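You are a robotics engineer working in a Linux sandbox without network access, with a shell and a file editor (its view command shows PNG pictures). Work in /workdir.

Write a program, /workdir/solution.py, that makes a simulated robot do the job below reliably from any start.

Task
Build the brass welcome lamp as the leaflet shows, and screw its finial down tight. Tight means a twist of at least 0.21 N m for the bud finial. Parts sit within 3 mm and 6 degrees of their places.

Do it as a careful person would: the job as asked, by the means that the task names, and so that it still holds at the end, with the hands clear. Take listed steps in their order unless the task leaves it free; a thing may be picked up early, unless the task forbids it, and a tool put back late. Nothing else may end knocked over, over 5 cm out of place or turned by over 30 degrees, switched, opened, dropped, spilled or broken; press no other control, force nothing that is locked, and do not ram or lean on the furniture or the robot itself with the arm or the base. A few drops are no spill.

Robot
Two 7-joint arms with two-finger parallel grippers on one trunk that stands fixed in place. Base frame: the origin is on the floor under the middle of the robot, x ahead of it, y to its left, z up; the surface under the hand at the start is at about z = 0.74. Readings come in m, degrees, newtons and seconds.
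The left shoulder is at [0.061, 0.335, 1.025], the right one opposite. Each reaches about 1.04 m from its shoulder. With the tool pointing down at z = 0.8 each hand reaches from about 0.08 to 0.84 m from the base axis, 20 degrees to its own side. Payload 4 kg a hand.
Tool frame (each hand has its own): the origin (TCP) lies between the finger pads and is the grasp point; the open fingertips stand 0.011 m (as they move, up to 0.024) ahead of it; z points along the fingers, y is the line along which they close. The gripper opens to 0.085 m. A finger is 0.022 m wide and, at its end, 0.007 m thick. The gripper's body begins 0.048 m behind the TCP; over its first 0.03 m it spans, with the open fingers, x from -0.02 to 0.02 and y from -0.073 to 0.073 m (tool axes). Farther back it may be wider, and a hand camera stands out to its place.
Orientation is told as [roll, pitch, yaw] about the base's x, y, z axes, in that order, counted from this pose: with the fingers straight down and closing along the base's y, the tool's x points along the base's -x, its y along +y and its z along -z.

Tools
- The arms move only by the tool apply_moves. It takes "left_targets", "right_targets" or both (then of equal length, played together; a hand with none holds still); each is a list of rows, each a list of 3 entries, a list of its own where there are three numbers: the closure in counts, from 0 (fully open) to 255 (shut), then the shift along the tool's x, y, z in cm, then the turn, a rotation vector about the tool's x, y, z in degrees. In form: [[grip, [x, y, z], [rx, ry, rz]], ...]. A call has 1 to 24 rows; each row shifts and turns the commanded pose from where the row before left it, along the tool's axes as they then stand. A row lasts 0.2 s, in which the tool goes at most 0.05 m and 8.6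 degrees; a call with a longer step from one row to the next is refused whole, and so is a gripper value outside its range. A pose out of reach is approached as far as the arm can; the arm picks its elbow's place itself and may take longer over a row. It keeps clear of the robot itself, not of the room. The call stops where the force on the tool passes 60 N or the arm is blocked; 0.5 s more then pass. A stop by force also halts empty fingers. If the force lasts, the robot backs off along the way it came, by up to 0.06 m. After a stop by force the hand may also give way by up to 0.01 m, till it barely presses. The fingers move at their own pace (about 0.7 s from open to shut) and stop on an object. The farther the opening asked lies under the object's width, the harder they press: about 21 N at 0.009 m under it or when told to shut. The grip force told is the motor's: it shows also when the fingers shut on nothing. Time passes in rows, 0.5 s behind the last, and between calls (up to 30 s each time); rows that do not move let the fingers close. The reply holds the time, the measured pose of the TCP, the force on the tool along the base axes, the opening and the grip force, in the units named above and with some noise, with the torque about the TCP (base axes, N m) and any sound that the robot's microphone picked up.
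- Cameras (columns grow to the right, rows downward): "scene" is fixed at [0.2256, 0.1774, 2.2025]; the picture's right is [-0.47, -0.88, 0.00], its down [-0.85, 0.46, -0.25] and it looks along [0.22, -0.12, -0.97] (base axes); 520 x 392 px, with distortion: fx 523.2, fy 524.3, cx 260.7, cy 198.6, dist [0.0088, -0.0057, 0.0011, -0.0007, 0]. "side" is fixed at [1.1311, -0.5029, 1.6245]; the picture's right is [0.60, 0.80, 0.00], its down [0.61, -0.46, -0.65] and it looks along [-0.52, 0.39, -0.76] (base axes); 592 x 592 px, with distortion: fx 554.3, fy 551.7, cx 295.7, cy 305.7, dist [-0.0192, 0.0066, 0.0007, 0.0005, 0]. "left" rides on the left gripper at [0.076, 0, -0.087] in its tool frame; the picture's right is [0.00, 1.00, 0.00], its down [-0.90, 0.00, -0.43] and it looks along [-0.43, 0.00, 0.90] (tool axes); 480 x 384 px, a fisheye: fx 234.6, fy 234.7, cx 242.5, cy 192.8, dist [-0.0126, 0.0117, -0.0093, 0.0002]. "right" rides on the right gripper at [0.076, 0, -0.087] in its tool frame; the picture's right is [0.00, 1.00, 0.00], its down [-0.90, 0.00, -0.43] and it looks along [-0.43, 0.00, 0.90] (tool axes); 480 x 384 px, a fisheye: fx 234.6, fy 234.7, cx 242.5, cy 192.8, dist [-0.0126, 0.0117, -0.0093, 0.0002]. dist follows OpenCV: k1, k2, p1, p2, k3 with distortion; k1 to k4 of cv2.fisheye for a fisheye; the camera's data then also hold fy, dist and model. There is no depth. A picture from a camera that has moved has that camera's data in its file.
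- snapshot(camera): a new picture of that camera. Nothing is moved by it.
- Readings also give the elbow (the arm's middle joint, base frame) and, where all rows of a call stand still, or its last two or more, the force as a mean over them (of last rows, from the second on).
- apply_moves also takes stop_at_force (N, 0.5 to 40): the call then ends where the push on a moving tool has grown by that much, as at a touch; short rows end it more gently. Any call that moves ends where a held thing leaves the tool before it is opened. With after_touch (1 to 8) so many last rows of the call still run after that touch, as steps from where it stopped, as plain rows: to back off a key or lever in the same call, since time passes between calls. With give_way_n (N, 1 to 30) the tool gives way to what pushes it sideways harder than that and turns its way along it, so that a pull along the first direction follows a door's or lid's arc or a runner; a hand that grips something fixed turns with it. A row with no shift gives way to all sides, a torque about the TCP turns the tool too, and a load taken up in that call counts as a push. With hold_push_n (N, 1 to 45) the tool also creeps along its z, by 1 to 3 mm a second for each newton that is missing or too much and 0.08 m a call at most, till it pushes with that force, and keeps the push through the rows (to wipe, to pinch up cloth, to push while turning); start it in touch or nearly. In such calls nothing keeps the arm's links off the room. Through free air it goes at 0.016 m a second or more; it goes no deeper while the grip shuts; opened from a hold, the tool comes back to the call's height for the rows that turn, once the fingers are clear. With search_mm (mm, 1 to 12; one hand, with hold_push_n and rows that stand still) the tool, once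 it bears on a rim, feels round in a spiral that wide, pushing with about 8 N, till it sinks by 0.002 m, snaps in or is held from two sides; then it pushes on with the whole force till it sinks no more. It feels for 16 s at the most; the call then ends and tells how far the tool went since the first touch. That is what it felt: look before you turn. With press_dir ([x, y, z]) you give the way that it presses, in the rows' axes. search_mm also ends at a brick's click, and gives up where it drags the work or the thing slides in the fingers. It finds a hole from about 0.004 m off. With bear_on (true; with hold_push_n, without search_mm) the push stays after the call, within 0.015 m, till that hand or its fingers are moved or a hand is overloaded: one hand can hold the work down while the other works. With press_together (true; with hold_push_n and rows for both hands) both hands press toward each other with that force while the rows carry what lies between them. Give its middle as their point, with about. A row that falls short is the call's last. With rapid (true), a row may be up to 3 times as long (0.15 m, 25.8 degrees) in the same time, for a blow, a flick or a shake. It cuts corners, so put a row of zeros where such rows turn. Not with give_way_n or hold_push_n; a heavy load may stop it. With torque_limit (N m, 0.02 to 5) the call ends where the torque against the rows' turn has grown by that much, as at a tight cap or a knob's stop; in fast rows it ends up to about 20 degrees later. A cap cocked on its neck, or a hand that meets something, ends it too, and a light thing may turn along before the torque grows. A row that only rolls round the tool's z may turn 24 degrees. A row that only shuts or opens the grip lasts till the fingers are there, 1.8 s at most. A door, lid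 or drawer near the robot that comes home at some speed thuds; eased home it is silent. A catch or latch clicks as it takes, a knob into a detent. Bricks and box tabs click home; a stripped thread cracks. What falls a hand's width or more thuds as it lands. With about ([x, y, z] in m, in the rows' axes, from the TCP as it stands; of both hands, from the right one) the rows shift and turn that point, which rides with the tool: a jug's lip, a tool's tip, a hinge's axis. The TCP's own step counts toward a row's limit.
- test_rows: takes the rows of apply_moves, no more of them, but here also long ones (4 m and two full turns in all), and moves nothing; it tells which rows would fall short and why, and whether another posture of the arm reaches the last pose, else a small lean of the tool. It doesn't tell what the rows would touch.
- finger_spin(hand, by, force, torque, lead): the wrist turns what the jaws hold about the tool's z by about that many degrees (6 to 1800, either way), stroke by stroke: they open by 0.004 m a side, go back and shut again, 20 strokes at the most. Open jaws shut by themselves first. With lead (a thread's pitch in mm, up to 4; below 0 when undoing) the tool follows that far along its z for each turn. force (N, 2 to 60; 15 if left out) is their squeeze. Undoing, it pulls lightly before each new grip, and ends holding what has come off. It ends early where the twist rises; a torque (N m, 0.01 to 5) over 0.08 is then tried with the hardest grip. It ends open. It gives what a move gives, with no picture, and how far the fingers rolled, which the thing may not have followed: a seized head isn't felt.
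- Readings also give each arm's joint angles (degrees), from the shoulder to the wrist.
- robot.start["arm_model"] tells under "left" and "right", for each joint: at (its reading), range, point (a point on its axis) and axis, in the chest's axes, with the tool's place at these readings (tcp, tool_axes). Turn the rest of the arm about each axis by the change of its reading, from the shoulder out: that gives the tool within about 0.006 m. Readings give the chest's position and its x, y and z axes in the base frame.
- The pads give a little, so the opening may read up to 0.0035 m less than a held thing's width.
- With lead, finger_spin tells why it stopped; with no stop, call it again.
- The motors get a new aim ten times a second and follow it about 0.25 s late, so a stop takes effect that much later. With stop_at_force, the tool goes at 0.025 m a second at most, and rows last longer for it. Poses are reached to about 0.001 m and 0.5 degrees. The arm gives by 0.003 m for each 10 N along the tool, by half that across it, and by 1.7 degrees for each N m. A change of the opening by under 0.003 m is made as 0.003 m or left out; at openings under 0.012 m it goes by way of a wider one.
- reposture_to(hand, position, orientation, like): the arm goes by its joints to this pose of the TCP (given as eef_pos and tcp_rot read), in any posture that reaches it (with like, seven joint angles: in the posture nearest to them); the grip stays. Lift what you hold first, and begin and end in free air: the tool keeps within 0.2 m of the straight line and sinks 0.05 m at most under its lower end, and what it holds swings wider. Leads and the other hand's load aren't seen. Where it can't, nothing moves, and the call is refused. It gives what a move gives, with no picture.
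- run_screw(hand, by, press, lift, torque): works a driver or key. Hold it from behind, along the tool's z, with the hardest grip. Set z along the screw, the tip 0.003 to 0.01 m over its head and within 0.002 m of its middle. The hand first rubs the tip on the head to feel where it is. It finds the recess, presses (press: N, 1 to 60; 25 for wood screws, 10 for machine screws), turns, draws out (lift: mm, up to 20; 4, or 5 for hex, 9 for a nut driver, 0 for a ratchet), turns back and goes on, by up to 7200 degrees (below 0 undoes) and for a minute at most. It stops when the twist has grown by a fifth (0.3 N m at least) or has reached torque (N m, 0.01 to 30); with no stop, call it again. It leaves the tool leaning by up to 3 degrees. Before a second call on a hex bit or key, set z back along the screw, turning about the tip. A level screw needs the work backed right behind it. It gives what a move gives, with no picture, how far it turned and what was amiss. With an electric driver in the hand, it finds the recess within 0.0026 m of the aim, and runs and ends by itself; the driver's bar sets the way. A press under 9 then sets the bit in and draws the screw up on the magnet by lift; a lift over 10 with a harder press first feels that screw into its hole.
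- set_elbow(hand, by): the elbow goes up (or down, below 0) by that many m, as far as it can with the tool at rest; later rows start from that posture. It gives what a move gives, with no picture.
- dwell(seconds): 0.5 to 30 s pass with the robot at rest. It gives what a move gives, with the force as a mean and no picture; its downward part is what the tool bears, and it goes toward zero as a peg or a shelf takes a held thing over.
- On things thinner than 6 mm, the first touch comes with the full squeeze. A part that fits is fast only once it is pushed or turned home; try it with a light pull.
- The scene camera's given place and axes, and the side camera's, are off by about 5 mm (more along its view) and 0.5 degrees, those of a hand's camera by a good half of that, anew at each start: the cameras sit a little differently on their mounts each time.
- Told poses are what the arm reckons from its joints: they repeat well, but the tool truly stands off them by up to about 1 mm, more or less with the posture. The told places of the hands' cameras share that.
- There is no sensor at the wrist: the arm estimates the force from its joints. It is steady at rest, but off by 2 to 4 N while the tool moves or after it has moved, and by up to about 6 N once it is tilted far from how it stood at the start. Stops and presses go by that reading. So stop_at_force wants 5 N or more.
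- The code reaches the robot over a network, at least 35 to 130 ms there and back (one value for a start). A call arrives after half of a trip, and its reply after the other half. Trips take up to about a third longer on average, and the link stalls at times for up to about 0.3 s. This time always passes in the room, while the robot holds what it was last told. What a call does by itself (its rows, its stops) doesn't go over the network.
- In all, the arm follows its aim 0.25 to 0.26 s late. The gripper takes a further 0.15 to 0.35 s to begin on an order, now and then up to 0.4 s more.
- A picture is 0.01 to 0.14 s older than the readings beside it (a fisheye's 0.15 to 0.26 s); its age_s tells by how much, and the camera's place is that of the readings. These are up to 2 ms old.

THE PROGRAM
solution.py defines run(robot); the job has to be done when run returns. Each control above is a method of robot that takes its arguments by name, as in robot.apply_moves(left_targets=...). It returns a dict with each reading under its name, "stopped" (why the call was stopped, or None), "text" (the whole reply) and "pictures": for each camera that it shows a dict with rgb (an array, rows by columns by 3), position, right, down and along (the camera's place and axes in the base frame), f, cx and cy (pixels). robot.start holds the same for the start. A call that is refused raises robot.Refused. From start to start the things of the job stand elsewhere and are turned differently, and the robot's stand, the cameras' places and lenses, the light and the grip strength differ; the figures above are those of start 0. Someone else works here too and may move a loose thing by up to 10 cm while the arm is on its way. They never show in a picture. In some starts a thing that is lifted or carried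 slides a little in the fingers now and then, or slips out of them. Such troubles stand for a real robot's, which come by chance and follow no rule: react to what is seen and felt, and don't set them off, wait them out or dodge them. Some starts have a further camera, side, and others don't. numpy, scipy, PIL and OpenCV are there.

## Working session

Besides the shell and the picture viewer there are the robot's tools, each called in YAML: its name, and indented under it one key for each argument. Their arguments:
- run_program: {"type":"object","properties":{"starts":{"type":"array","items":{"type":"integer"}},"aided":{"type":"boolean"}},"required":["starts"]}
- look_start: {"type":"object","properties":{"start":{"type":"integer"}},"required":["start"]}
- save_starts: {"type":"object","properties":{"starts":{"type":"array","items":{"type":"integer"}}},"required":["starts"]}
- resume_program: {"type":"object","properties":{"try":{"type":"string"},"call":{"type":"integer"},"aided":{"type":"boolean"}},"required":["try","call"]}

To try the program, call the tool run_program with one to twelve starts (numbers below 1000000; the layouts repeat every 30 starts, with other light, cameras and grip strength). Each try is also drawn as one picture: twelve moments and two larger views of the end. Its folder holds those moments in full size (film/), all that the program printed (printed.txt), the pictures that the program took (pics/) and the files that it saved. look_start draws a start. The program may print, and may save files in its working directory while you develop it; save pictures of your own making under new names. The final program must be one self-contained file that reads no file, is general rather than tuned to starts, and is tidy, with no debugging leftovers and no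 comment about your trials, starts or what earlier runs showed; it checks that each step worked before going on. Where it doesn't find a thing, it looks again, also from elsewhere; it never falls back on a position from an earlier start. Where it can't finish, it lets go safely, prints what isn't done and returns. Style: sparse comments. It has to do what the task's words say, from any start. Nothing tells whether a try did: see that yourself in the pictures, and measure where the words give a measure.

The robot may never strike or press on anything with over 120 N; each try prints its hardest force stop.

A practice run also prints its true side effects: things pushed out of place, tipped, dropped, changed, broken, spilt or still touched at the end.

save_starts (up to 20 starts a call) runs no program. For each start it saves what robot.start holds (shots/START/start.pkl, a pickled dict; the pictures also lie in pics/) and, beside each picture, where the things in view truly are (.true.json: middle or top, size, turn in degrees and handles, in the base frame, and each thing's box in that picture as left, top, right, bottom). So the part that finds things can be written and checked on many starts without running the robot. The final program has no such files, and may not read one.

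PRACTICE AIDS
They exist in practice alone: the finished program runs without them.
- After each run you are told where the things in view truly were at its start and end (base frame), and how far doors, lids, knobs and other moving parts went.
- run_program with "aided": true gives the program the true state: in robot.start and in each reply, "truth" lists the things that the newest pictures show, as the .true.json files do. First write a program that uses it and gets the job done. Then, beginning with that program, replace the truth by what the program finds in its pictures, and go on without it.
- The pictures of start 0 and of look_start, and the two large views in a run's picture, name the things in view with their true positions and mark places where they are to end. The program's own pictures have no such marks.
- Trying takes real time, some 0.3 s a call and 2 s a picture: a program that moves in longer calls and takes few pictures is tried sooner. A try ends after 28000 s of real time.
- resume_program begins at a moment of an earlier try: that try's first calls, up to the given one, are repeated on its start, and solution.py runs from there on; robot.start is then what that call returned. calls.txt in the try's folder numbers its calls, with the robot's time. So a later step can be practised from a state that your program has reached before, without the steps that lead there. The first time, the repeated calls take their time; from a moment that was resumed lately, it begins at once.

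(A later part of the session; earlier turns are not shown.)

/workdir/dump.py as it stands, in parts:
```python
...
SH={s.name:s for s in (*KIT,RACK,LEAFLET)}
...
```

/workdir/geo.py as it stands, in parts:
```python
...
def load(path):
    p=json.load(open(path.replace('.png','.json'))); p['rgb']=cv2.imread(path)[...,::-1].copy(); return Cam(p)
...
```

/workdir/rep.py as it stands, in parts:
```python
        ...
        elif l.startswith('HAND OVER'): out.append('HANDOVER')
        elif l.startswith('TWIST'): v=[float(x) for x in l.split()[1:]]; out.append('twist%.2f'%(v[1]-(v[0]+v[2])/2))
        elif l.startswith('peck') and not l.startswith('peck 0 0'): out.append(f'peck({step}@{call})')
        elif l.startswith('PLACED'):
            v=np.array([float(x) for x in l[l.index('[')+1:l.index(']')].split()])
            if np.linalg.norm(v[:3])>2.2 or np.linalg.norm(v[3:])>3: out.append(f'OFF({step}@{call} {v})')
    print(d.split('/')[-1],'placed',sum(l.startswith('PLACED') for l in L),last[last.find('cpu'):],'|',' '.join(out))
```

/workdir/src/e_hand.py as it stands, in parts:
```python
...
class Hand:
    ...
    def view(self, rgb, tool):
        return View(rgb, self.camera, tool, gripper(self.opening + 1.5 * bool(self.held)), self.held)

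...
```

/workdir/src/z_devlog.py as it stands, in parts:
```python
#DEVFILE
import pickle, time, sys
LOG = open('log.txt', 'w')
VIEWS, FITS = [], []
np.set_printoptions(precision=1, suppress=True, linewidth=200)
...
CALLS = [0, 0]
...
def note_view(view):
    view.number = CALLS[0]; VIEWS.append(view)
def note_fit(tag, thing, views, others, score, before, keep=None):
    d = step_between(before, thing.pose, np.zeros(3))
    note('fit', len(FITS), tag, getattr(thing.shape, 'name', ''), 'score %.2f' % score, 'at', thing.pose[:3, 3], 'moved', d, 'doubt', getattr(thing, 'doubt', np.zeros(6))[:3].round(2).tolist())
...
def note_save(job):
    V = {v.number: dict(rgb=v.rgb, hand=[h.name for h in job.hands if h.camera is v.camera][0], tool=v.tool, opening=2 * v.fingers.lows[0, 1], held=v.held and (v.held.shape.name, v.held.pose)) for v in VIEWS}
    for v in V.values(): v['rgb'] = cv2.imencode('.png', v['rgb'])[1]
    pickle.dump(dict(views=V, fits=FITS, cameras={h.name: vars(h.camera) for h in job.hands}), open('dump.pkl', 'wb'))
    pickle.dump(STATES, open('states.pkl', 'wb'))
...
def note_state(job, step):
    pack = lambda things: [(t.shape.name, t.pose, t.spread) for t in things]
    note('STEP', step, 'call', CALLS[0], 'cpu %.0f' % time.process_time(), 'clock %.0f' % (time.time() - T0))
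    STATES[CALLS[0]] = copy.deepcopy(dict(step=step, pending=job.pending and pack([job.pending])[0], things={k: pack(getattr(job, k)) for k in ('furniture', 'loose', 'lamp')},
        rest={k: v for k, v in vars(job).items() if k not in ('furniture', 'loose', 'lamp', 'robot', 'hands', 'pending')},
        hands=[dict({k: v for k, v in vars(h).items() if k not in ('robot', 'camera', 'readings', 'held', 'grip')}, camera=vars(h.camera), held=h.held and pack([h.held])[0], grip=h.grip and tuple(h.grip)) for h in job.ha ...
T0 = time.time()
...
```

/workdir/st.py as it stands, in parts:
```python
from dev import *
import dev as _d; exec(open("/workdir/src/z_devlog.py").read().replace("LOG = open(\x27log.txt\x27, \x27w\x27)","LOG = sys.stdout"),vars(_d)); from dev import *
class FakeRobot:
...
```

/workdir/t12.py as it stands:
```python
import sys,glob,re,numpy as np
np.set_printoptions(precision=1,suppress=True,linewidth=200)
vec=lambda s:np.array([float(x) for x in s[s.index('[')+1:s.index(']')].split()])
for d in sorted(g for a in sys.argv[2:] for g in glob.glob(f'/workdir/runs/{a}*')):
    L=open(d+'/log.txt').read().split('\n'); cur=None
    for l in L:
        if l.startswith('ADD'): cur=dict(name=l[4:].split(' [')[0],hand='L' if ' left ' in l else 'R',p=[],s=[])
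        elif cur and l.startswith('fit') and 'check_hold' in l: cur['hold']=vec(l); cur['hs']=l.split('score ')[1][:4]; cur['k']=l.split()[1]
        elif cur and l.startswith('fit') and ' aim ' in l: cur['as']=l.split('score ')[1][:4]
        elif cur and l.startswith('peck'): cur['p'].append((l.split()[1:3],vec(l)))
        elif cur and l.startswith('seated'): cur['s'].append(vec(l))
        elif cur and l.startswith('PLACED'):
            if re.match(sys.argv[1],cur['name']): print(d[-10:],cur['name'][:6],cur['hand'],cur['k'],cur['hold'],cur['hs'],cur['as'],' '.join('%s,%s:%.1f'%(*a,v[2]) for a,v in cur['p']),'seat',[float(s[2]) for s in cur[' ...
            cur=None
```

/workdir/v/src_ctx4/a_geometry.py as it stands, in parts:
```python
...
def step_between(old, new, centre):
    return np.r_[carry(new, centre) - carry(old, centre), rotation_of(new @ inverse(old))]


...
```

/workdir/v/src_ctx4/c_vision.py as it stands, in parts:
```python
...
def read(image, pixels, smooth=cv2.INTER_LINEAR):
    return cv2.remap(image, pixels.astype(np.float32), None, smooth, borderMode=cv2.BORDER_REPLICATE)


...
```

run_program:
  starts: [0,7,8,9,10,11]

```text
start 0: the program ran to its end; ended at 2900 s after 1574 calls; force stops 0; side effects: none; picture: runs/025_start0/film.png
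truly, at the start (base frame, m): lamp foot middle [0.683, -0.118, 0.858], turned 89.0 degrees; bell sleeve middle [0.716, 0.008, 0.758], turned 82.0 degrees; large drip dish middle [0.654, 0.178, 0.749], turned -70.0 degrees; ball sleeve middle [0.564, -0.039, 0.76], turned -37.0 degrees; arm hub middle [0.559, 0.363, 0.752], turned -52.0 degrees; lamp arm middle [0.447, -0.259, 0.75], turned 179.0 degrees; oil cup middle [0.798, 0.048, 0.753], turned -26.0 degrees; lamp arm middle [0.69, -0.394, 0.75], turned -22.0 degrees; oil cup middle [0.637, -0.233, 0.753], turned 130.0 degrees; lamp arm middle [0.439, -0.356, 0.75], turned 125.0 degrees; oil cup middle [0.646, -0.311, 0.753], turned -49.0 degrees; lamp arm middle [0.55, -0.517, 0.75], turned -101.0 degrees; oil cup middle [0.72, -0.308, 0.753], turned -68.0 degrees; lamp arm middle [0.539, -0.322, 0.756], turned -77.0 degrees; oil cup middle [0.795, -0.256, 0.753], turned 114.0 degrees; lamp arm middle [0.707, -0.539, 0.75], turned 78.0 degrees
truly, at the end (base frame, m): lamp foot middle [0.582, -0.011, 0.858], turned 93.0 degrees; bell sleeve middle [0.582, -0.01, 0.785], turned 93.0 degrees; large drip dish middle [0.582, -0.01, 0.812], turned -68.0 degrees; ball sleeve middle [0.581, -0.011, 0.841], turned -24.0 degrees; arm hub middle [0.581, -0.011, 0.873], turned -138.0 degrees; lamp arm middle [0.569, 0.047, 0.883], turned 102.0 degrees; oil cup middle [0.647, 0.049, 0.906], turned -98.0 degrees; lamp arm middle [0.594, -0.069, 0.883], turned -78.0 degrees; oil cup middle [0.497, 0.016, 0.906], turned 120.0 degrees; lamp arm middle [0.525, 0.006, 0.883], turned 163.0 degrees; oil cup middle [0.517, -0.071, 0.906], turned -32.0 degrees; lamp arm middle [0.625, 0.029, 0.883], turned 43.0 degrees;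 oil cup middle [0.627, -0.525, 0.753], turned 171.0 degrees; lamp arm middle [0.538, -0.051, 0.883], turned -138.0 degrees; oil cup middle [0.563, 0.075, 0.906], turned 40.0 degrees; lamp arm middle [0.638, -0.028, 0.883], turned -17.0 degrees
Not done:  20

start 7: the program ran to its end; ended at 1967 s after 1102 calls; force stops 0; side effects: none; picture: runs/025_start7/film.png
truly, at the start (base frame, m): lamp foot middle [0.567, -0.007, 0.858], turned -95.0 degrees; bell sleeve middle [0.435, -0.075, 0.758], turned 111.0 degrees; large drip dish middle [0.62, 0.179, 0.749], turned -109.0 degrees; ball sleeve middle [0.383, 0.089, 0.76], turned -43.0 degrees; arm hub middle [0.423, 0.287, 0.752], turned -30.0 degrees; lamp arm middle [0.637, -0.147, 0.75], turned -1.0 degrees; oil cup middle [0.54, -0.211, 0.753], turned -39.0 degrees; lamp arm middle [0.358, -0.418, 0.75], turned 152.0 degrees; oil cup middle [0.335, -0.32, 0.753], turned 31.0 degrees; lamp arm middle [0.343, -0.142, 0.75], turned -42.0 degrees; oil cup middle [0.699, -0.418, 0.753], turned -127.0 degrees; lamp arm middle [0.442, -0.184, 0.76], turned -151.0 degrees; oil cup middle [0.509, -0.117, 0.753], turned 84.0 degrees; lamp arm middle [0.418, -0.491, 0.75], turned -147.0 degrees; oil cup middle [0.571, -0.321, 0.753], turned 62.0 degrees; lamp arm middle [0.548, -0.419, 0.75], turned 62.0 degrees
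truly, at the end (base frame, m): lamp foot middle [0.567, -0.007, 0.858], turned -95.0 degrees; bell sleeve middle [0.567, -0.007, 0.785], turned 80.0 degrees; large drip dish middle [0.567, -0.007, 0.812], turned -106.0 degrees; ball sleeve middle [0.567, -0.007, 0.841], turned 2.0 degrees; arm hub middle [0.567, -0.007, 0.873], turned 4.0 degrees; lamp arm middle [0.535, 0.042, 0.883], turned 124.0 degrees; oil cup middle [0.606, 0.072, 0.906], turned -20.0 degrees; lamp arm middle [0.541, -0.06, 0.883], turned -117.0 degrees; oil cup middle [0.616, -0.081, 0.906], turned -37.0 degrees; lamp arm middle [0.593, 0.046, 0.883], turned 64.0 degrees; oil cup middle [0.478, -0.012, 0.906], turned -135.0 degrees; lamp arm middle [0.626, -0.003, 0.883], turned 5.0 degrees; oil cup middle [0.656, 0.001, 0.906], turned -63.0 degrees; lamp arm middle [0.6, -0.057, 0.883], turned -56.0 degrees; oil cup middle [0.518, 0.067, 0.906], turned 35.0 degrees; lamp arm middle [0.508, -0.011, 0.883], turned -176.0 degrees

start 8: the program did not end by itself; ended at 904 s after 610 calls; force stops 0; side effects: none; picture: runs/025_start8/film.png
truly, at the start (base frame, m): lamp foot middle [0.499, 0.047, 0.858], turned -95.0 degrees; bell sleeve middle [0.513, 0.288, 0.758], turned -180.0 degrees; large drip dish middle [0.695, 0.265, 0.749], turned 106.0 degrees; ball sleeve middle [0.717, 0.123, 0.76], turned 92.0 degrees; arm hub middle [0.527, 0.478, 0.752], turned 51.0 degrees; lamp arm middle [0.628, -0.023, 0.75], turned -140.0 degrees; oil cup middle [0.755, -0.02, 0.753], turned 127.0 degrees; lamp arm middle [0.696, -0.026, 0.75], turned -93.0 degrees; oil cup middle [0.642, -0.16, 0.753], turned -60.0 degrees; lamp arm middle [0.543, -0.19, 0.765],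 turned 0.0 degrees; oil cup middle [0.79, -0.397, 0.753], turned -1.0 degrees; lamp arm middle [0.443, -0.23, 0.75], turned 103.0 degrees; oil cup middle [0.622, 0.102, 0.753], turned 44.0 degrees; lamp arm middle [0.555, -0.28, 0.765], turned -72.0 degrees; oil cup middle [0.767, -0.164, 0.753], turned -157.0 degrees; lamp arm middle [0.547, -0.431, 0.75], turned 150.0 degrees
truly, at the end (base frame, m): lamp foot middle [0.499, 0.047, 0.858], turned -95.0 degrees; large drip dish middle [0.498, 0.048, 0.812], turned 75.0 degrees; ball sleeve middle [0.564, 0.114, 0.759], turned 105.0 degrees; arm hub middle [0.527, 0.478, 0.752], turned 51.0 degrees; lamp arm middle [0.628, -0.023, 0.75], turned -140.0 degrees; oil cup middle [0.755, -0.02, 0.753], turned 127.0 degrees; lamp arm middle [0.696, -0.026, 0.75], turned -93.0 degrees; oil cup middle [0.642, -0.16, 0.753], turned -60.0 degrees; lamp arm middle [0.543, -0.19, 0.765], turned 0.0 degrees; oil cup middle [0.79, -0.397, 0.753], turned -1.0 degrees; lamp arm middle [0.443, -0.23, 0.75], turned 103.0 degrees; oil cup middle [0.533, 0.137, 0.756], turned -27.0 degrees; lamp arm middle [0.555, -0.28, 0.765], turned -72.0 degrees; oil cup middle [0.767, -0.164, 0.753], turned -157.0 degrees; lamp arm middle [0.547, -0.431, 0.75], turned 150.0 degrees; oil cup middle [0.684, -0.226, 0.753], turned -175.0 degrees

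start 9: the simulator could not run this start; take another

start 10: the program ran to its end; ended at 2098 s after 1197 calls; force stops 0; side effects: none; picture: runs/025_start10/film.png
truly, at the start (base frame, m): lamp foot middle [0.511, -0.142, 0.858], turned 94.0 degrees; bell sleeve middle [0.463, 0.16, 0.758], turned 35.0 degrees; large drip dish middle [0.727, 0.09, 0.749], turned 89.0 degrees; ball sleeve middle [0.54, 0.261, 0.76], turned -112.0 degrees; arm hub middle [0.557, 0.371, 0.752], turned -174.0 degrees; lamp arm middle [0.746, -0.089, 0.75], turned 68.0 degrees; oil cup middle [0.798, -0.194, 0.753], turned -125.0 degrees; lamp arm middle [0.649, -0.207, 0.75], turned -10.0 degrees; oil cup middle [0.505, -0.56, 0.753], turned -47.0 degrees; lamp arm middle [0.806, -0.306, 0.75], turned 54.0 degrees; oil cup middle [0.643, -0.119, 0.753], turned 119.0 degrees; lamp arm middle [0.602, -0.502, 0.75], turned -158.0 degrees; oil cup middle [0.838, -0.408, 0.753], turned 136.0 degrees; lamp arm middle [0.413, -0.124, 0.75], turned 93.0 degrees; oil cup middle [0.711, -0.493, 0.753], turned 144.0 degrees; lamp arm middle [0.433, -0.431, 0.75], turned 59.0 degrees
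truly, at the end (base frame, m): lamp foot middle [0.486, -0.128, 0.858], turned 95.0 degrees; bell sleeve middle [0.486, -0.127, 0.785], turned -1.0 degrees; large drip dish middle [0.487, -0.127, 0.812], turned 67.0 degrees; ball sleeve middle [0.487, -0.128, 0.841], turned -105.0 degrees; arm hub middle [0.487, -0.128, 0.873], turned -46.0 degrees; lamp arm middle [0.446, -0.085, 0.883], turned 134.0 degrees; oil cup middle [0.426, -0.063, 0.906], turned -155.0 degrees; lamp arm middle [0.528, -0.17, 0.883], turned -46.0 degrees; oil cup middle [0.573, -0.105, 0.906], turned -32.0 degrees; lamp arm middle [0.503, -0.07, 0.883], turned 74.0 degrees; oil cup middle [0.401, -0.149, 0.906], turned 118.0 degrees; lamp arm middle [0.429, -0.142, 0.883], turned -166.0 degrees; oil cup middle [0.511, -0.042, 0.906], turned 76.0 degrees; lamp arm middle [0.544, -0.113, 0.883], turned 15.0 degrees; oil cup middle [0.549, -0.191, 0.906], turned 142.0 degrees; lamp arm middle [0.471, -0.185, 0.883], turned -106.0 degrees

start 11: the simulator could not run this start; take another
```

```bash
cd /workdir; python3 rep.py 025; ls runs/025*; grep -h "TIGHT" runs/025*/log.txt; tail -5 runs/025_start8/log.txt | cut -c1-250; cat runs/025_start8/printed.txt | tail
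```

```text
025_start0 placed 19 cpu 372 clock 3198 | survey21 aside:ball sleeve peck(bell sleeve@120) 
   [164] large dish: SETBACK the large dish has moved survey19 peck(large dish@236) peck(ball sleeve@282) peck(hub@327) peck(arm@371) peck(arm@371) peck(arm@424) peck(arm@470) peck(arm@515) peck(arm@557) peck(arm@557) 
   [606] arm: SETBACK the arm lies where neither hand can take it survey11 
   [671] arm: SETBACK the arm lies where neither hand can take it survey11 peck(arm@727) peck(hub cap@772) peck(spool sleeve@818) peck(small dish@863) OFF(small dish@863 [ 0.2  0.2 -0.8  0.2 -0.4  3.7]) aside:finial peck(finial@961) peck(oil cup@1040) peck(oil cup@1085) peck(oil cup@1133) peck(oil cup@1175) peck(oil cup@1216) peck(oil cup@1258) 
   [1258] oil cup: SETBACK the oil cup is not where it was expected survey1 
   [1358] oil cup: SETBACK the oil cup lies where neither hand can take it survey1 
   [1414] oil cup: SETBACK the oil cup lies where neither hand can take it survey1 
   [1470] oil cup: SETBACK the oil cup lies where neither hand can take it survey1 aside:oil cup 
   [1554] oil cup: SETBACK the right hand lost what it held
025_start10 placed 20 cpu 217 clock 2593 | survey21 aside:arm peck(bell sleeve@117) peck(large dish@161) peck(ball sleeve@207) peck(hub@253) peck(hub@253) peck(hub@253) peck(arm@311) peck(arm@355) peck(arm@398) peck(arm@398) peck(arm@446) aside:arm peck(arm@526) aside:arm peck(arm@601) peck(hub cap@649) peck(spool sleeve@692) peck(small dish@742) OFF(small dish@742 [ 0.8  0.2 -1.  -0.1 -0.4 -5.8]) aside:finial peck(finial@842) peck(oil cup@923) peck(oil cup@978) peck(oil cup@1023) peck(oil cup@1066) peck(oil cup@1109) peck(oil cup@1152)
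025_start11 placed 9 cpu 128 clock 1119 | survey21 aside:finial peck(bell sleeve@120) peck(large dish@165) peck(ball sleeve@211) peck(hub@262) peck(arm@308) peck(arm@352) peck(arm@396) peck(arm@443) peck(arm@488) peck(arm@488) 
   [540] arm: SETBACK the arm lies where neither hand can take it survey11 
   [596] arm: SETBACK the arm lies where neither hand can take it survey11 
   [652] arm: SETBACK the arm lies where neither hand can take it survey11 
   [708] arm: SETBACK the arm lies where neither hand can take it
025_start7 placed 20 cpu 223 clock 2500 | survey21 peck(bell sleeve@60) peck(large dish@106) OFF(large dish@106 [-0.1  0.4  0.5  0.5 -0.   6.4]) peck(ball sleeve@151) peck(hub@198) peck(arm@241) peck(arm@285) peck(arm@285) peck(arm@338) peck(arm@383) peck(arm@383) peck(arm@435) aside:arm peck(arm@516) peck(hub cap@562) peck(hub cap@562) peck(hub cap@562) peck(spool sleeve@619) peck(small dish@667) aside:finial peck(finial@745) peck(oil cup@825) peck(oil cup@870) peck(oil cup@914) peck(oil cup@959) peck(oil cup@1001) peck(oil cup@1045) OFF(oil cup@1045 [ 0.8  2.2 -0.6 -0.2  0.2 -0. ])
025_start8 placed 2 cpu 143 clock 601 | survey21 aside:finial aside:finial peck(bell sleeve@102) peck(bell sleeve@102) peck(large dish@152) 
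   [197] ball sleeve: SETBACK the left hand lost what it held survey16 
   [217] survey: SETBACK not all parts were seen survey16 
   [330] ball sleeve: SETBACK no ball sleeve is in sight survey16 
   [330] survey: SETBACK not all parts were seen survey16 
   [386] survey: SETBACK not all parts were seen survey16 
   [498] ball sleeve: SETBACK no ball sleeve is in sight survey16 
   [498] survey: SETBACK not all parts were seen
025_start9 placed 15 cpu 177 clock 2039 | survey21 aside:arm aside:finial peck(bell sleeve@123) peck(bell sleeve@123) peck(bell sleeve@123) peck(large dish@182) peck(ball sleeve@226) peck(hub@273) peck(arm@320) peck(arm@365) peck(arm@411) peck(arm@453) peck(arm@497) aside:arm peck(arm@569) peck(arm@569) peck(arm@569) peck(arm@569) peck(arm@569) peck(arm@569) peck(hub cap@642) peck(spool sleeve@692) 
   [741] small dish: SETBACK the small dish has moved survey8 peck(small dish@810) peck(finial@856) peck(oil cup@935)
runs/025_start0:
calls.txt
dump.pkl
film
film.png
log.txt
pics
printed.txt
solution.py
states.pkl

runs/025_start10:
calls.txt
dump.pkl
film
film.png
log.txt
pics
printed.txt
solution.py
states.pkl

runs/025_start11:
log.txt
pics
printed.txt
solution.py

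runs/025_start7:
calls.txt
dump.pkl
film
film.png
log.txt
pics
printed.txt
solution.py
states.pkl

runs/025_start8:
calls.txt
film
film.png
log.txt
pics
printed.txt
solution.py

runs/025_start9:
log.txt
pics
printed.txt
solution.py
TIGHT True -1.3402738751761092
TIGHT True -1.7803776735900385
TIGHT True -0.36727363522336987
TIGHT True -0.4264622410995855
 .603 r appl 1  t898 [ 600.2 -265.  1045.4] F [-0.2  0.9  0.7] w85.2 M [-0.09, 0.02, 0.25] q [ 16  34 -19  61  11  87  90] [ 7 33  0 61  0 86 97]  
 .605 r appl 7  t900 [ 599.7 -414.7 1044.2] F [0.4 0.6 1.4] w85.2 M [0.0, 0.03, 0.21] q [  1  34 -20  61  11  87  73] [-9 34  0 60  0 86 81]  
 .606 r appl 1  t900 [ 599.7 -414.6 1044.2] F [0.3 0.6 1.3] w85.2 M [-0.01, 0.02, 0.21] q [  1  34 -20  61  11  87  73] [-9 34  0 60  0 86 81]  
 .608 r appl 7  t903 [ 600.4 -565.5 1045.9] F [0.5 0.9 0.5] w85.2 M [0.01, 0.09, 0.05] q [-16  41 -20  47  14  93  59] [-24  41   0  47   0  92  66]  
 .609 r appl 1  t904 [ 600.4 -565.3 1046. ] F [0.4 0.7 0.4] w85.2 M [0.04, 0.08, 0.04] q [-16  41 -20  47  14  93  59] [-24  41   0  47   0  92  66]  
```

```bash
cd /workdir && sed -i "s/not l.startswith('peck 0 0')/not l.startswith('peck -0.2 0 ')/" rep.py && python3 - <<'EOF'
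p='rep.py'; s=open(p).read()
s=s.replace("        elif l.startswith('TWIST'): v=[float(x) for x in l.split()[1:]]; out.append('twist%.2f'%(v[1]-(v[0]+v[2])/2))\n","        elif l.startswith('TIGHT'): out.append(l[:15])\n        elif l.startswith(('RESEATED','FINAL')): out.append(l[:150])\n")
s=s.replace("out.append(f'peck({step}@{call})')","out.append('+') if out and out[-1][-1]=='+' or out and out[-1]==f'peck({step}@{call})' else out.append(f'peck({step}@{call})')")
s=s.replace("np.linalg.norm(v[:3])>2.2 or np.linalg.norm(v[3:])>3","np.linalg.norm(v[:3])>2.6 or np.linalg.norm(v[3:5])>3 or (abs(v[5])>2 and 'large' not in step)")
open(p,'w').write(s)
p='src/z_devlog.py'; s=open(p).read()
s=s.replace("    view.number = CALLS[0]; VIEWS.append(view)\n","""    view.number = CALLS[0]
    VIEWS[view.number] = dict(rgb=cv2.imencode('.png', view.rgb)[1], camera=view.camera, tool=view.tool, opening=2 * view.fingers.lows[0, 1], held=view.held and (view.held.shape.name, view.held.pose))
""").replace("VIEWS, FITS = [], []","VIEWS, FITS = {}, []")
a=s.index("    V = {v.number: dict(rgb=v.rgb"); b=s.index("    pickle.dump(dict(views=V")
s=s[:a]+"    V = {n: dict(v, camera=None, hand=[h.name for h in job.hands if h.camera is v['camera']][0]) for n, v in VIEWS.items()}\n"+s[b:]
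s=s.replace("'clock %.0f' % (time.time() - T0))","'clock %.0f' % (time.time() - T0), 'MB', resource.getrusage(0).ru_maxrss // 1024)\n    if step == 'survey': note_save(job)").replace("import pickle, time, sys","import pickle, time, sys, resource")
open(p,'w').write(s)
EOF
python3 rep.py 025; ls runs/025_start7/pics | wc -l; grep -c snapshot runs/025_start7/calls.txt; df -h /workdir | tail -1; du -sh runs; ps aux --sort=-rss | head -5 | cut -c1-150
```

```text
025_start0 placed 19 cpu 372 clock 3198 | survey21 aside:ball sleeve 
   [164] large dish: SETBACK the large dish has moved survey19 peck(arm@371) peck(arm@557) 
   [606] arm: SETBACK the arm lies where neither hand can take it survey11 
   [671] arm: SETBACK the arm lies where neither hand can take it survey11 OFF(small dish@863 [ 0.2  0.2 -0.8  0.2 -0.4  3.7]) RESEATED small dish [ 0.7  0.2 -1.3  0.2 -0.5  4.7] RESEATED small dish [-0.1 -0.4 -1.5  0.2 -0.5  4.6] aside:finial TIGHT True -1.3 
   [1258] oil cup: SETBACK the oil cup is not where it was expected survey1 
   [1358] oil cup: SETBACK the oil cup lies where neither hand can take it survey1 
   [1414] oil cup: SETBACK the oil cup lies where neither hand can take it survey1 
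   [1470] oil cup: SETBACK the oil cup lies where neither hand can take it survey1 aside:oil cup 
   [1554] oil cup: SETBACK the right hand lost what it held
025_start10 placed 20 cpu 217 clock 2593 | survey21 aside:arm peck(hub@253) + + aside:arm aside:arm OFF(small dish@742 [ 0.8  0.2 -1.  -0.1 -0.4 -5.8]) RESEATED small dish [-0.5  0.3 -1.5 -0.  -0.5 -5.2] RESEATED small dish [-0.4  0.6 -1.7  0.1 -0.4 -5.7] aside:finial TIGHT True -1.7
025_start11 placed 9 cpu 128 clock 1119 | survey21 aside:finial peck(arm@488) 
   [540] arm: SETBACK the arm lies where neither hand can take it survey11 
   [596] arm: SETBACK the arm lies where neither hand can take it survey11 
   [652] arm: SETBACK the arm lies where neither hand can take it survey11 
   [708] arm: SETBACK the arm lies where neither hand can take it
025_start7 placed 20 cpu 223 clock 2500 | survey21 peck(arm@285) peck(arm@383) aside:arm peck(hub cap@562) + aside:finial TIGHT True -0.3
025_start8 placed 2 cpu 143 clock 601 | survey21 aside:finial aside:finial peck(bell sleeve@102) 
   [197] ball sleeve: SETBACK the left hand lost what it held survey16 
   [217] survey: SETBACK not all parts were seen survey16 
   [330] ball sleeve: SETBACK no ball sleeve is in sight survey16 
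   [330] survey: SETBACK not all parts were seen survey16 
   [386] survey: SETBACK not all parts were seen survey16 
   [498] ball sleeve: SETBACK no ball sleeve is in sight survey16 
   [498] survey: SETBACK not all parts were seen
025_start9 placed 15 cpu 177 clock 2039 | survey21 aside:arm aside:finial peck(bell sleeve@123) + aside:arm peck(arm@569) + + + + 
   [741] small dish: SETBACK the small dish has moved survey8 TIGHT True -0.4
434
213
/dev/vda        252G  3.7G   78G   5% /
1.9G	runs
USER       PID %CPU %MEM    VSZ   RSS TTY      STAT START   TIME COMMAND
root         1  0.6  0.3  65548 13536 ?        S<Ll 01:05   1:42 /process_api --firecracker-init --addr 0.0.0.0:2024 --max-ws-buffer-size 32768 --bloc
agent    14173  0.0  0.1   7112  4228 ?        R    05:30   0:00 ps aux --sort=-rss
agent      446  0.0  0.0   6024  3492 ?        Ss   01:05   0:00 bash /dev/fd/3
```

```bash
cd /workdir && awk '/STEP oil cup call 1258/,/SETBACK/' runs/025_start0/log.txt | cut -c1-190 | sed 's/q \[.*\] \[.*\]//' | tail -32; grep "^survey" runs/025_start0/log.txt | tail -4 | cut -c1-80;  awk '/STEP oil cup call 1554/,/SETBACK/' runs/025_start0/log.txt | cut -c1-250 | sed 's/q \[.*\] \[.*\]//' | tail -3; grep "SET ASIDE" runs/025_start0/log.txt
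```

```text
 .1277 r appl 14  t2386 [669.3 -48.1 954.5] F [0.5 2.3 0.6] w37.2 M [-0.27, 0.04, -0.18]   
 .1278 r appl 2  t2387 [647.6 -52.8 954.5] F [-0.9  1.9  0.3] w37.2 M [-0.15, -0.09, -0.3]   
 .1279 r appl 1  t2388 [647.7 -52.7 954. ] F [0.1 2.  0.1] w37.2 M [-0.16, 0.0, -0.23]   
 .1281 r appl 4  t2390 [691.4 -43.9 954.1] F [0.8 2.6 0.1] w37.2 M [-0.51, 0.1, -0.1]   
 .1282 r appl 1  t2391 [691.1 -43.7 954.9] F [0.2 2.6 0. ] w37.2 M [-0.48, 0.04, -0.15]   
 .1284 r appl 2  t2393 [669.7 -48.1 954.7] F [0.4 2.3 0.1] w37.2 M [-0.06, 0.14, -0.14]   
 .1285 r appl 1  t2394 [669.8 -48.3 954.2] F [-0.3  2.  -0.7] w37.2 M [-0.04, 0.05, -0.17]   
fit 243 aim large dish score 0.38 at [582.  -10.7 803.5] moved [ 0.1 -0.2  0.1 -0.  -0.  -0.1] doubt [0.33, 0.4, 0.28]
fit 244 aim arm score 0.77 at [606.4 -19.5 865.3] moved [-0.3  0.1 -0.2  0.4 -0.5 -0.5] doubt [0.44, 0.76, 0.6]
fit 245 check_hold oil cup score 0.66 at [ 8.9  0.3 39.7] moved [-0.7  0.   1.6 -0.   1.1  0. ] doubt [0.79, 0.24, 1.12]
fit 246 check_hold oil cup score 0.63 at [ 9.8  0.4 38. ] moved [ 0.2  0.1 -0.  -0.1  0.9  0. ] doubt [0.34, 0.22, 0.46]
fit 247 check_hold oil cup score 0.67 at [ 8.9  0.3 39.6] moved [ 0.   0.  -0.  -0.   0.3  0. ] doubt [0.33, 0.23, 0.45]
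 .1287 r appl 1  t2396 [667.4 -50.8 948.8] F [-0.7  1.6 -0.1] w37.2 M [0.02, -0.08, -0.18]   
 .1288 r appl 1  t2397 [669.3 -51.5 948.2] F [-0.5  3.5  0.9] w37.2 M [-0.38, -0.11, -0.15]   
 .1289 r appl 2  t2398 [668.2 -50.8 944.6] F [ 0.   2.2 -0.4] w37.2 M [-0.05, -0.06, -0.1]   
 .1290 r appl 1  t2399 [669.5 -51.2 943.6] F [-0.3  2.1  1.2] w37.2 M [-0.25, -0.01, -0.17]   
 .1291 r appl 16 {'stop_at_force': 5} t2403 [669.8 -49.8 936.5] F [0.1 1.  5.6] w37.2 M [-0.07, 0.01, -0.14]   
peck -0.2 0 off line [ 1.2  1.3 -4.1]
 .1292 r appl 11 {'stop_at_force': 6} t2406 [670.2 -49.9 936.8] F [0.4 1.8 2.7] w37.2 M [-0.15, 0.07, -0.21]  row 9 (right hand): TOUCH 
seated [1.6 1.2 5.2]
 .1293 r appl 12 {'stop_at_force': 9} t2409 [669.3 -49.7 936.7] F [-0.3  1.8  3.7] w37.2 M [-0.29, 0.06, -0.22]  row 12 (right hand): TOUCH 
seated [0.7 1.4 5.1]
 .1294 r appl 12 {'stop_at_force': 12} t2412 [669.5 -49.6 936. ] F [-0.9  2.  11. ] w37.2 M [-0.1, 0.15, -0.21]   
seated [0.9 1.5 4.4]
 .1295 r appl 1  t2415 [669.4 -49.5 936.6] F [ 0.   2.5 -0.1] w51.5 M [-0.21, 0.09, -0.25]   heard: thud
 .1296 r appl 5  t2417 [668.4 -50.7 968.5] F [-0.7  2.4  0.2] w51.5 M [-0.22, 0.06, -0.44]   
 .1297 r appl 2  t2418 [669.8 -49.6 976. ] F [-0.4  3.6 -1.1] w51.5 M [-0.36, 0.16, -0.22]   
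 .1298 r appl 1  t2419 [669.7 -49.4 976.2] F [-1.   2.6 -0.2] w51.5 M [-0.35, 0.06, -0.3]   
 .1300 r appl 2  t2421 [669.5 -49.4 992. ] F [ 0.8  1.9 -1.2] w51.5 M [0.02, 0.28, -0.3]   
 .1301 r appl 1  t2422 [669.5 -49.4 991.7] F [ 0.9  1.8 -1.2] w51.5 M [0.05, 0.3, -0.29]   
fit 248 add oil cup score 0.20 at [666.3 -37.8 893.3] moved [ 0.6  0.5  0.1 -0.   0.   0. ] doubt [0.54, 0.9, 0.9]
SETBACK the oil cup is not where it was expected
survey [('oil cup', 852, -313, 756, 0.55, 60)] [array([ 0. , -0. , -4.1, -0.3, -
survey [('oil cup', 852, -313, 756, 0.54, 60)] [array([ 0. , -0. , -4.1, -0.3, -
survey [('oil cup', 852, -313, 756, 0.55, 60)] [array([ 0. , -0. , -4.1, -0.3, -
survey [('oil cup', 852, -314, 756, 0.55, 60)] [array([ 0. , -0. , -4.1, -0.3, -
fit 262 check_hold oil cup score 0.69 at [-14.9  -0.   32.2] moved [-0.  -0.1  0.   0.1 -0.1  0.1] doubt [0.36, 0.32, 0.5]
 .1574 r appl 24  t2900 [ 578.6 -521.   897.6] F [-0.6 -0.8  2.8] w26.5 M [0.08, -0.17, -0.19]  row 3 (right hand): the held thing left the tool 
SETBACK the right hand lost what it held
SET ASIDE ball sleeve [564.1 -39.3 760. ] to [470.7 178.8] right (38, 52.0, 0.0) can_take
SET ASIDE finial [ 444.8 -106.4  756. ] to [434.8 131.2] left (32, 46.0, 0.5831404958677686) can_add
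SET ASIDE oil cup [ 852.1 -313.7  755.8] to [ 558.7 -530.3] right (38, 52.0, 0.0) can_add
```

```bash
cd /workdir && python3 dump.py 025_start0 244 247 248:0; python3 t12.py oil 025 020_start3
```

```text
020_start3 oil cu L 228 [-7.6  0.  36.6] 0.64 0.82 0,0:-7.5 seat [-1.0] [ 0.2 -0.6  0.2  0.2  0.1  0. ]
020_start3 oil cu L 239 [-6.9 -0.1 36.5] 0.74 0.79 0,0:-7.7 seat [-0.6] [ 0.7 -0.6  0.2  0.2  0.1  0. ]
020_start3 oil cu R 250 [-6.8  0.1 36.5] 0.60 0.73 0,0:-7.4 seat [0.2] [ 0.3  0.7  0.2 -0.   0.3 -0. ]
020_start3 oil cu R 261 [-0.4  0.  37.5] 0.85 0.76 0,0:-8.3 seat [-0.8] [ 0.8 -0.3  0.1  0.1  0.3 -0. ]
020_start3 oil cu R 272 [-0.1  0.2 38.3] 0.60 0.77 0,0:-8.6 seat [-1.4] [ 0.7  0.3 -0.  -0.   0.1  0. ]
020_start3 oil cu R 283 [11.3 -0.  35.9] 0.67 0.77 0,0:-8.4 seat [-1.3] [ 0.4 -1.1 -0.3  0.3  0.5 -0. ]
025_start0 oil cu L 192 [-7.2  0.  37. ] 0.59 0.78 -0.2,0:-7.9 seat [-0.3] [ 0.  -0.2  0.3  0.1 -0.1 -0. ]
025_start0 oil cu R 203 [-7.2  0.3 35.7] 0.65 0.74 -0.2,0:-7.8 seat [0.2] [ 0.7 -0.5  0.2  0.1  0.2 -0. ]
025_start0 oil cu R 214 [-1.7  0.2 38.3] 0.82 0.84 -0.2,0:-8.9 seat [-0.5] [ 0.3  0.5  0.2 -0.2  0.2 -0. ]
025_start0 oil cu R 225 [-0.3 -0.2 37.8] 0.57 0.65 -0.2,0:-8.0 seat [-0.9] [ 0.4 -0.4  0.2  0.3  0.1 -0. ]
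025_start0 oil cu R 236 [-0.2 -0.1 37.7] 0.81 0.80 -0.2,0:-9.3 seat [-1.0] [ 0.5  0.3  0.1 -0.1  0.1  0. ]
25_start10 oil cu R 207 [-0.9  0.1 37.8] 0.70 0.84 -0.2,0:-8.3 seat [-0.9] [-0.   0.4  0.1 -0.1 -0.   0. ]
25_start10 oil cu R 218 [ 0.5  0.1 38.2] 0.77 0.78 -0.2,0:-8.8 seat [-0.8] [ 0.6  0.3  0.2 -0.2  0.4  0. ]
25_start10 oil cu R 229 [-0.2 -0.1 38.4] 0.79 0.73 -0.2,0:-8.1 seat [-1.1] [ 0.2 -0.4  0.2  0.1  0.2 -0. ]
25_start10 oil cu R 240 [ 0.4 -0.1 37.4] 0.78 0.68 -0.2,0:-8.4 seat [-0.6] [ 0.3  0.8  0.2 -0.1  0.2  0. ]
25_start10 oil cu R 251 [-7.2 -0.1 36.4] 0.65 0.78 -0.2,0:-7.6 seat [-1.0] [ 0.5  0.   0.2  0.1  0.1 -0. ]
25_start10 oil cu R 262 [-8.5  0.4 37.3] 0.67 0.72 -0.2,0:-7.5 seat [-0.5] [ 0.5  0.6  0.3 -0.1  0.4 -0. ]
025_start7 oil cu L 184 [-5.8 -0.6 36.2] 0.69 0.76 -0.2,0:-6.8 seat [-0.1] [-0.1 -0.1  0.1  0.1  0.1  0. ]
025_start7 oil cu R 195 [ 0.8  0.2 36.4] 0.71 0.75 -0.2,0:-8.0 seat [0.5] [0.2 0.6 0.6 0.  0.5 0. ]
025_start7 oil cu R 206 [ 0.6 -0.1 35.8] 0.75 0.77 -0.2,0:-7.8 seat [0.4] [-0.1  0.3  0.6  0.2  0.4  0. ]
025_start7 oil cu R 217 [10.4 -0.2 34.9] 0.64 0.66 -0.2,0:-9.0 seat [-1.1] [ 0.6 -1.3 -0.3  0.5  0.5  0. ]
025_start7 oil cu R 228 [ 1.7  0.1 35.9] 0.82 0.74 -0.2,0:-8.4 seat [-0.2] [-0.2  0.3  0.4 -0.1  0.2 -0. ]
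025_start7 oil cu L 239 [ 9.9 -0.1 37.6] 0.62 0.76 -0.2,0:-9.1 seat [-1.7] [ 0.8  2.2 -0.6 -0.2  0.2 -0. ]
025_start9 oil cu L 195 [-0.2 -0.1 38.1] 0.80 0.71 -0.2,0:-8.4 seat [-0.8] [ 0.6 -0.4  0.2 -0.2  0.3 -0. ]
```

View /workdir/v/d.png

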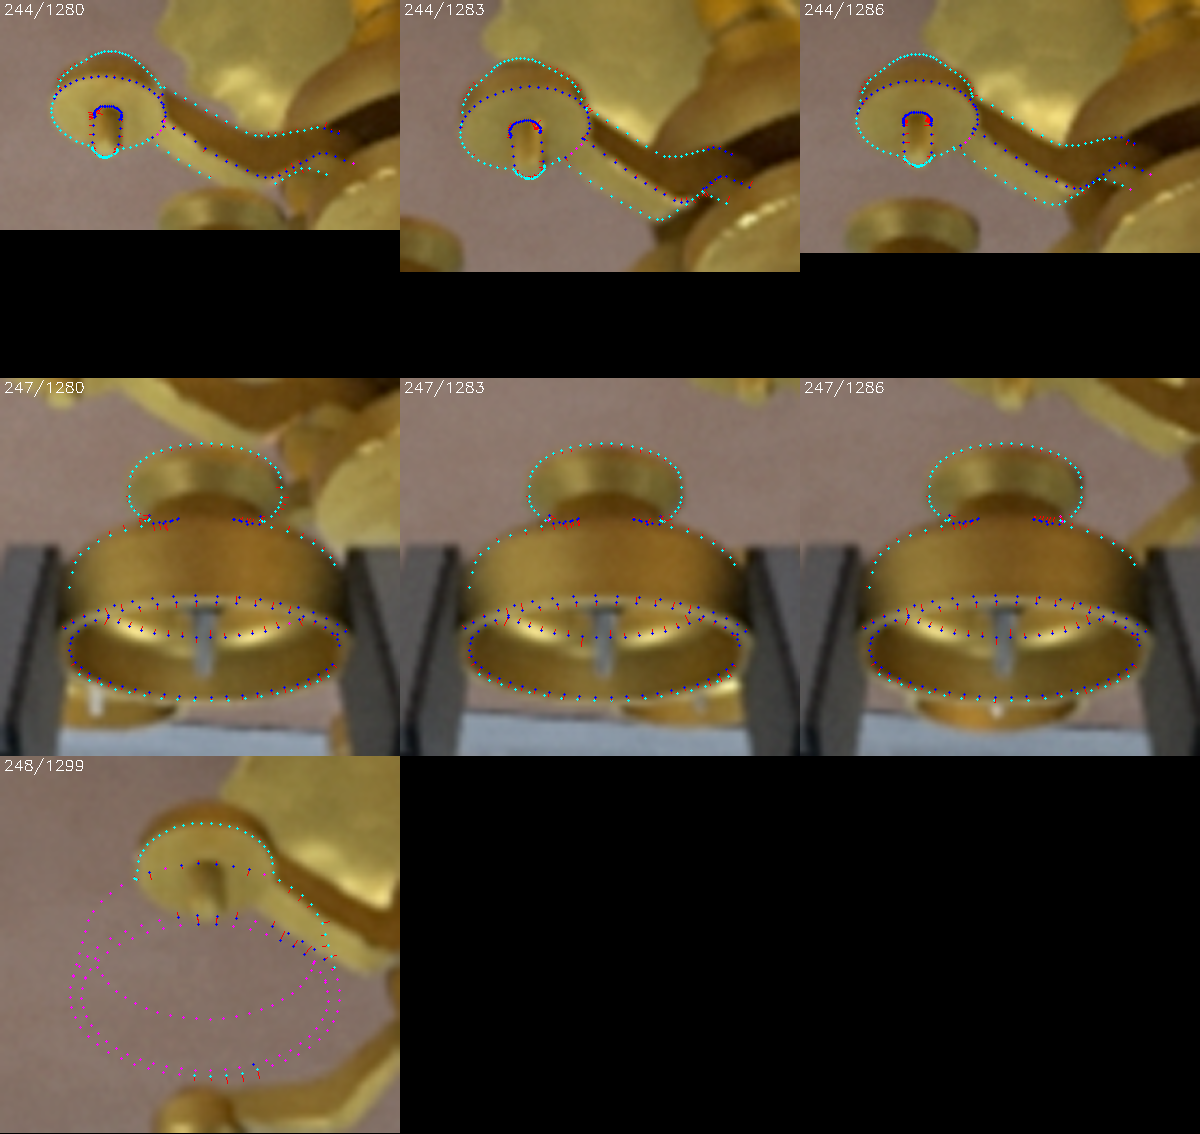

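```bash
cd /workdir && cat > t15.py <<'EOF'
from dump import *
import collections
np.set_printoptions(precision=1)
S=collections.defaultdict(list)
for run in sorted(os.path.basename(os.path.dirname(r)) for a in sys.argv[1:] for r in glob.glob(f'runs/{a}*/dump.pkl')):
    D=pickle.load(open(f'runs/{run}/dump.pkl','rb')); F=D['fits']; k=0; first=None
    while k<len(F):
        f=F[k]
        if f['tag']=='grasp': first=None
        if f['tag']=='check_hold' and k+2<len(F):
            if first is None: first=f['before']
            gain=f['score']-F[k+1]['score']; d=step_between(first,F[k+2]['pose'],SH[f['shape']].centre)
            if len(f['views'])==3: S[f['shape']].append(d)
            if gain>0.06: print(run,k,f['shape'],len(f['views']),'gain %.2f'%gain,'%.2f'%F[k+2]['score'],d)
            k+=2
        k+=1
for n,v in S.items(): v=np.array(v); print(n,len(v),'mean',v.mean(0),'sd',v.std(0),'max',np.abs(v).max(0))
EOF
python3 t15.py 020 025
```

```text
020_start0 2 ball sleeve 1 gain 0.06 0.84 [ 1.2  0.3 -0.8 -0.3 -0.  -0. ]
020_start2 70 arm 1 gain 0.44 0.84 [-0.1  0.2  2.3  0.1 -7.1  0.1]
020_start2 236 oil cup 1 gain 0.09 0.65 [ 0.8 -0.  -1.5  0.1 -0.4  0. ]
020_start2 241 oil cup 1 gain 0.06 0.62 [ 0.6 -0.4 -1.3 -0.1 -1.7 -0.1]
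020_start3 122 arm 1 gain 0.08 0.71 [ 1.  -0.3 -2.2  1.1  0.  -0.1]
020_start4 5 finial 1 gain 0.12 0.75 [-0.1 -0.1  1.4  0.   2.9  0.8]
020_start4 14 arm 1 gain 0.13 0.82 [ 0.  -0.4 -2.3 -0.6 -0.3 -0.4]
020_start4 85 arm 3 gain 0.22 0.71 [-1.  -0.2  4.1  0.3  3.5 -0.1]
020_start4 113 arm 1 gain 0.12 0.84 [ 0.2  0.2 -2.3  0.2 -0.4 -0.3]
020_start4 123 arm 1 gain 0.08 0.81 [ 0.2  0.2 -2.4  0.  -0.8 -0.2]
020_start4 129 arm 1 gain 0.18 0.84 [-0.   0.2  0.3 -0.1 -4.4 -0.2]
020_start5 5 arm 1 gain 0.07 0.70 [ 0.7  0.1 -0.6 -1.4  0.2  0.5]
020_start5 122 arm 1 gain 0.06 0.82 [ 0.8 -0.2 -1.7  0.3 -4.5  0.8]
020_start6 47 ball sleeve 1 gain 0.09 0.71 [-2.   0.3  4.1  0.   5.7  0. ]
025_start10 25 large dish 1 gain 0.26 0.66 [  -8.3   -0.5  -11.1  -38.9   26.7 -106. ]
025_start10 69 arm 1 gain 0.09 0.73 [  35.1   -0.8   -6.6  -24.9   -0.1 -177.5]
025_start10 91 arm 1 gain 0.08 0.76 [  33.1   -0.8   -0.5    0.3    0.9 -179.9]
025_start10 111 arm 1 gain 0.09 0.61 [  35.6   -1.    -7.1  -25.6   -0.2 -178.1]
025_start10 177 finial 1 gain 0.11 0.71 [-12.1  -0.5  -4.1 -63.    0.2 168.5]
025_start7 2 bell sleeve 1 gain 0.09 0.80 [ 0.4  0.2 -1.8 -0.3 -0.1  0.3]
025_start7 188 oil cup 1 gain 0.08 0.82 [-11.6   0.2  -9.   15.  -38.4  43.5]
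025_start7 199 oil cup 1 gain 0.08 0.81 [-11.8   0.2  -9.6  10.2 -39.7  28.6]
025_start7 221 oil cup 1 gain 0.08 0.82 [-10.6   0.2  -9.5   9.9 -39.7  28.5]
bell sleeve 8 mean [ 0.5 -0.1  1.9 -0.1  4.3  0.1] sd [ 4.2  0.2  4.3 23.2  8.5 64.2] max [ 10.    0.5  12.1  46.5  20.1 128.5]
large dish 8 mean [-1.   0.  -3.8  6.7  8.   3.6] sd [ 4.7  0.3  5.3 30.2 14.3 51.8] max [  8.7   0.5  14.   76.8  38.1 106.3]
ball sleeve 8 mean [-3.2 -0.1 -1.6  2.   9.  -3.5] sd [ 5.3  0.3  5.  22.4 13.4 46.2] max [ 15.8   0.4  13.1  47.5  38.3 114.5]
hub 8 mean [-1.4 -0.  -8.3  2.9  7.8  0.4] sd [ 4.8  0.3 10.7 20.  14.2 44.1] max [ 10.8   0.6  25.9  38.5  36.4 100.5]
arm 41 mean [ -4.2   0.8   2.1  -3.   -4.7 -15.3] sd [19.4 11.1  4.7 13.6 11.3 77.2] max [ 46.3  23.6  11.8  46.   39.2 179.9]
hub cap 6 mean [ -1.5  -0.2 -10.2   5.8   5.7   5.4] sd [ 5.6  0.3 10.  23.8 12.  64.2] max [  8.6   0.7  23.1  43.5  25.6 116.4]
spool sleeve 6 mean [-7.  -0.1  8.7  7.4 -7.9 12.5] sd [ 8.5  0.4  9.7 10.7  8.1 75. ] max [ 23.2   0.7  24.6  27.9  20.2 163.8]
small dish 6 mean [ -9.5  -0.1  -3.1   4.4 -13.  -44.6] sd [10.3  0.3  4.8 13.2 19.8 63.3] max [ 24.2   0.6  10.9  31.8  54.3 176.9]
finial 6 mean [-3.5 -0.1 -3.9  3.8 -5.8 17. ] sd [ 5.9  0.2  5.2  8.1 13.7 68.1] max [ 16.1   0.4  14.2  21.8  36.4 135. ]
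oil cup 35 mean [ -5.   -0.2  -1.7   0.7  -6.8 -18. ] sd [ 6.9  0.3  3.9 15.2 14.3 72.7] max [ 19.9   0.7   9.6  61.5  54.7 179.8]
```

```bash
cd /workdir && sed -i "s/if f\['tag'\]=='grasp': first=None/if f['tag'] in ('grasp','confirm'): first=None/; s/if gain>0.06/if gain>0.12 or length(d[:3])>3.3/" t15.py && python3 t15.py 020 025
```

```text
020_start2 70 arm 1 gain 0.44 0.84 [-0.1  0.2  2.3  0.1 -7.1  0.1]
020_start4 14 arm 1 gain 0.13 0.82 [ 0.  -0.4 -2.3 -0.6 -0.3 -0.4]
020_start4 85 arm 3 gain 0.22 0.71 [-1.  -0.2  4.1  0.3  3.5 -0.1]
020_start4 129 arm 1 gain 0.18 0.84 [-0.   0.2  0.3 -0.1 -4.4 -0.2]
020_start6 47 ball sleeve 1 gain 0.09 0.71 [-2.   0.3  4.1  0.   5.7  0. ]
025_start0 240 oil cup 1 gain 0.03 0.65 [-1.6  0.3  2.9  0.1 -1.7 -0. ]
025_start0 245 oil cup 3 gain 0.03 0.67 [-2.6  0.3  4.7  0.  -0.4 -0. ]
025_start10 25 large dish 1 gain 0.26 0.66 [-0.2  0.1 -0.  -4.1  0.1 -5. ]
bell sleeve 8 mean [ 0.  -0.1 -0.2 -0.2 -0.5  0.1] sd [0.4 0.4 0.8 0.2 0.5 0.2] max [0.5 0.6 1.7 0.5 1.5 0.4]
large dish 8 mean [-0.4  0.1 -0.2 -0.6 -0.1 -0.6] sd [0.1 0.2 0.2 1.4 0.1 1.7] max [0.7 0.5 0.5 4.4 0.3 5.1]
ball sleeve 8 mean [-0.2 -0.   0.6 -0.   1.1  0. ] sd [0.4 0.3 1.3 0.3 2.6 0.2] max [0.8 0.4 3.  0.6 6.6 0.5]
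hub 8 mean [ 0.4  0.1 -0.3  0.1 -0.2  0. ] sd [0.2 0.2 0.1 0.2 0.3 0.4] max [0.7 0.5 0.6 0.2 0.6 0.8]
arm 41 mean [ 0.1  0.1 -0.2  0.1 -0.4 -0.1] sd [0.6 0.4 1.3 0.6 1.4 0.4] max [1.6 1.  4.1 2.7 6.9 1.1]
hub cap 6 mean [ 0.1 -0.1 -0.5 -0.1 -0.7  0.1] sd [0.1 0.3 0.2 0.2 0.2 0.1] max [0.2 0.5 0.8 0.4 0.8 0.2]
spool sleeve 6 mean [ 0.3  0.1 -0.4  0.  -0.2 -0. ] sd [0.5 0.3 0.9 0.2 0.4 0.1] max [1.5 0.4 2.5 0.4 0.7 0.1]
small dish 6 mean [-0.5 -0.   0.7 -0.1 -0.8  0.2] sd [0.2 0.3 0.1 0.1 0.5 0.5] max [0.7 0.4 0.8 0.3 1.7 1.2]
finial 6 mean [ 0.1  0.1 -0.2  0.5  0.3 -0. ] sd [0.2 0.3 0.1 0.5 0.3 0. ] max [0.3 0.6 0.3 1.1 0.8 0. ]
oil cup 35 mean [-0.1 -0.1 -0.1 -0.  -0.6 -0. ] sd [0.7 0.4 1.2 0.4 0.5 0.1] max [2.6 0.8 4.7 1.3 1.7 0.5]
```

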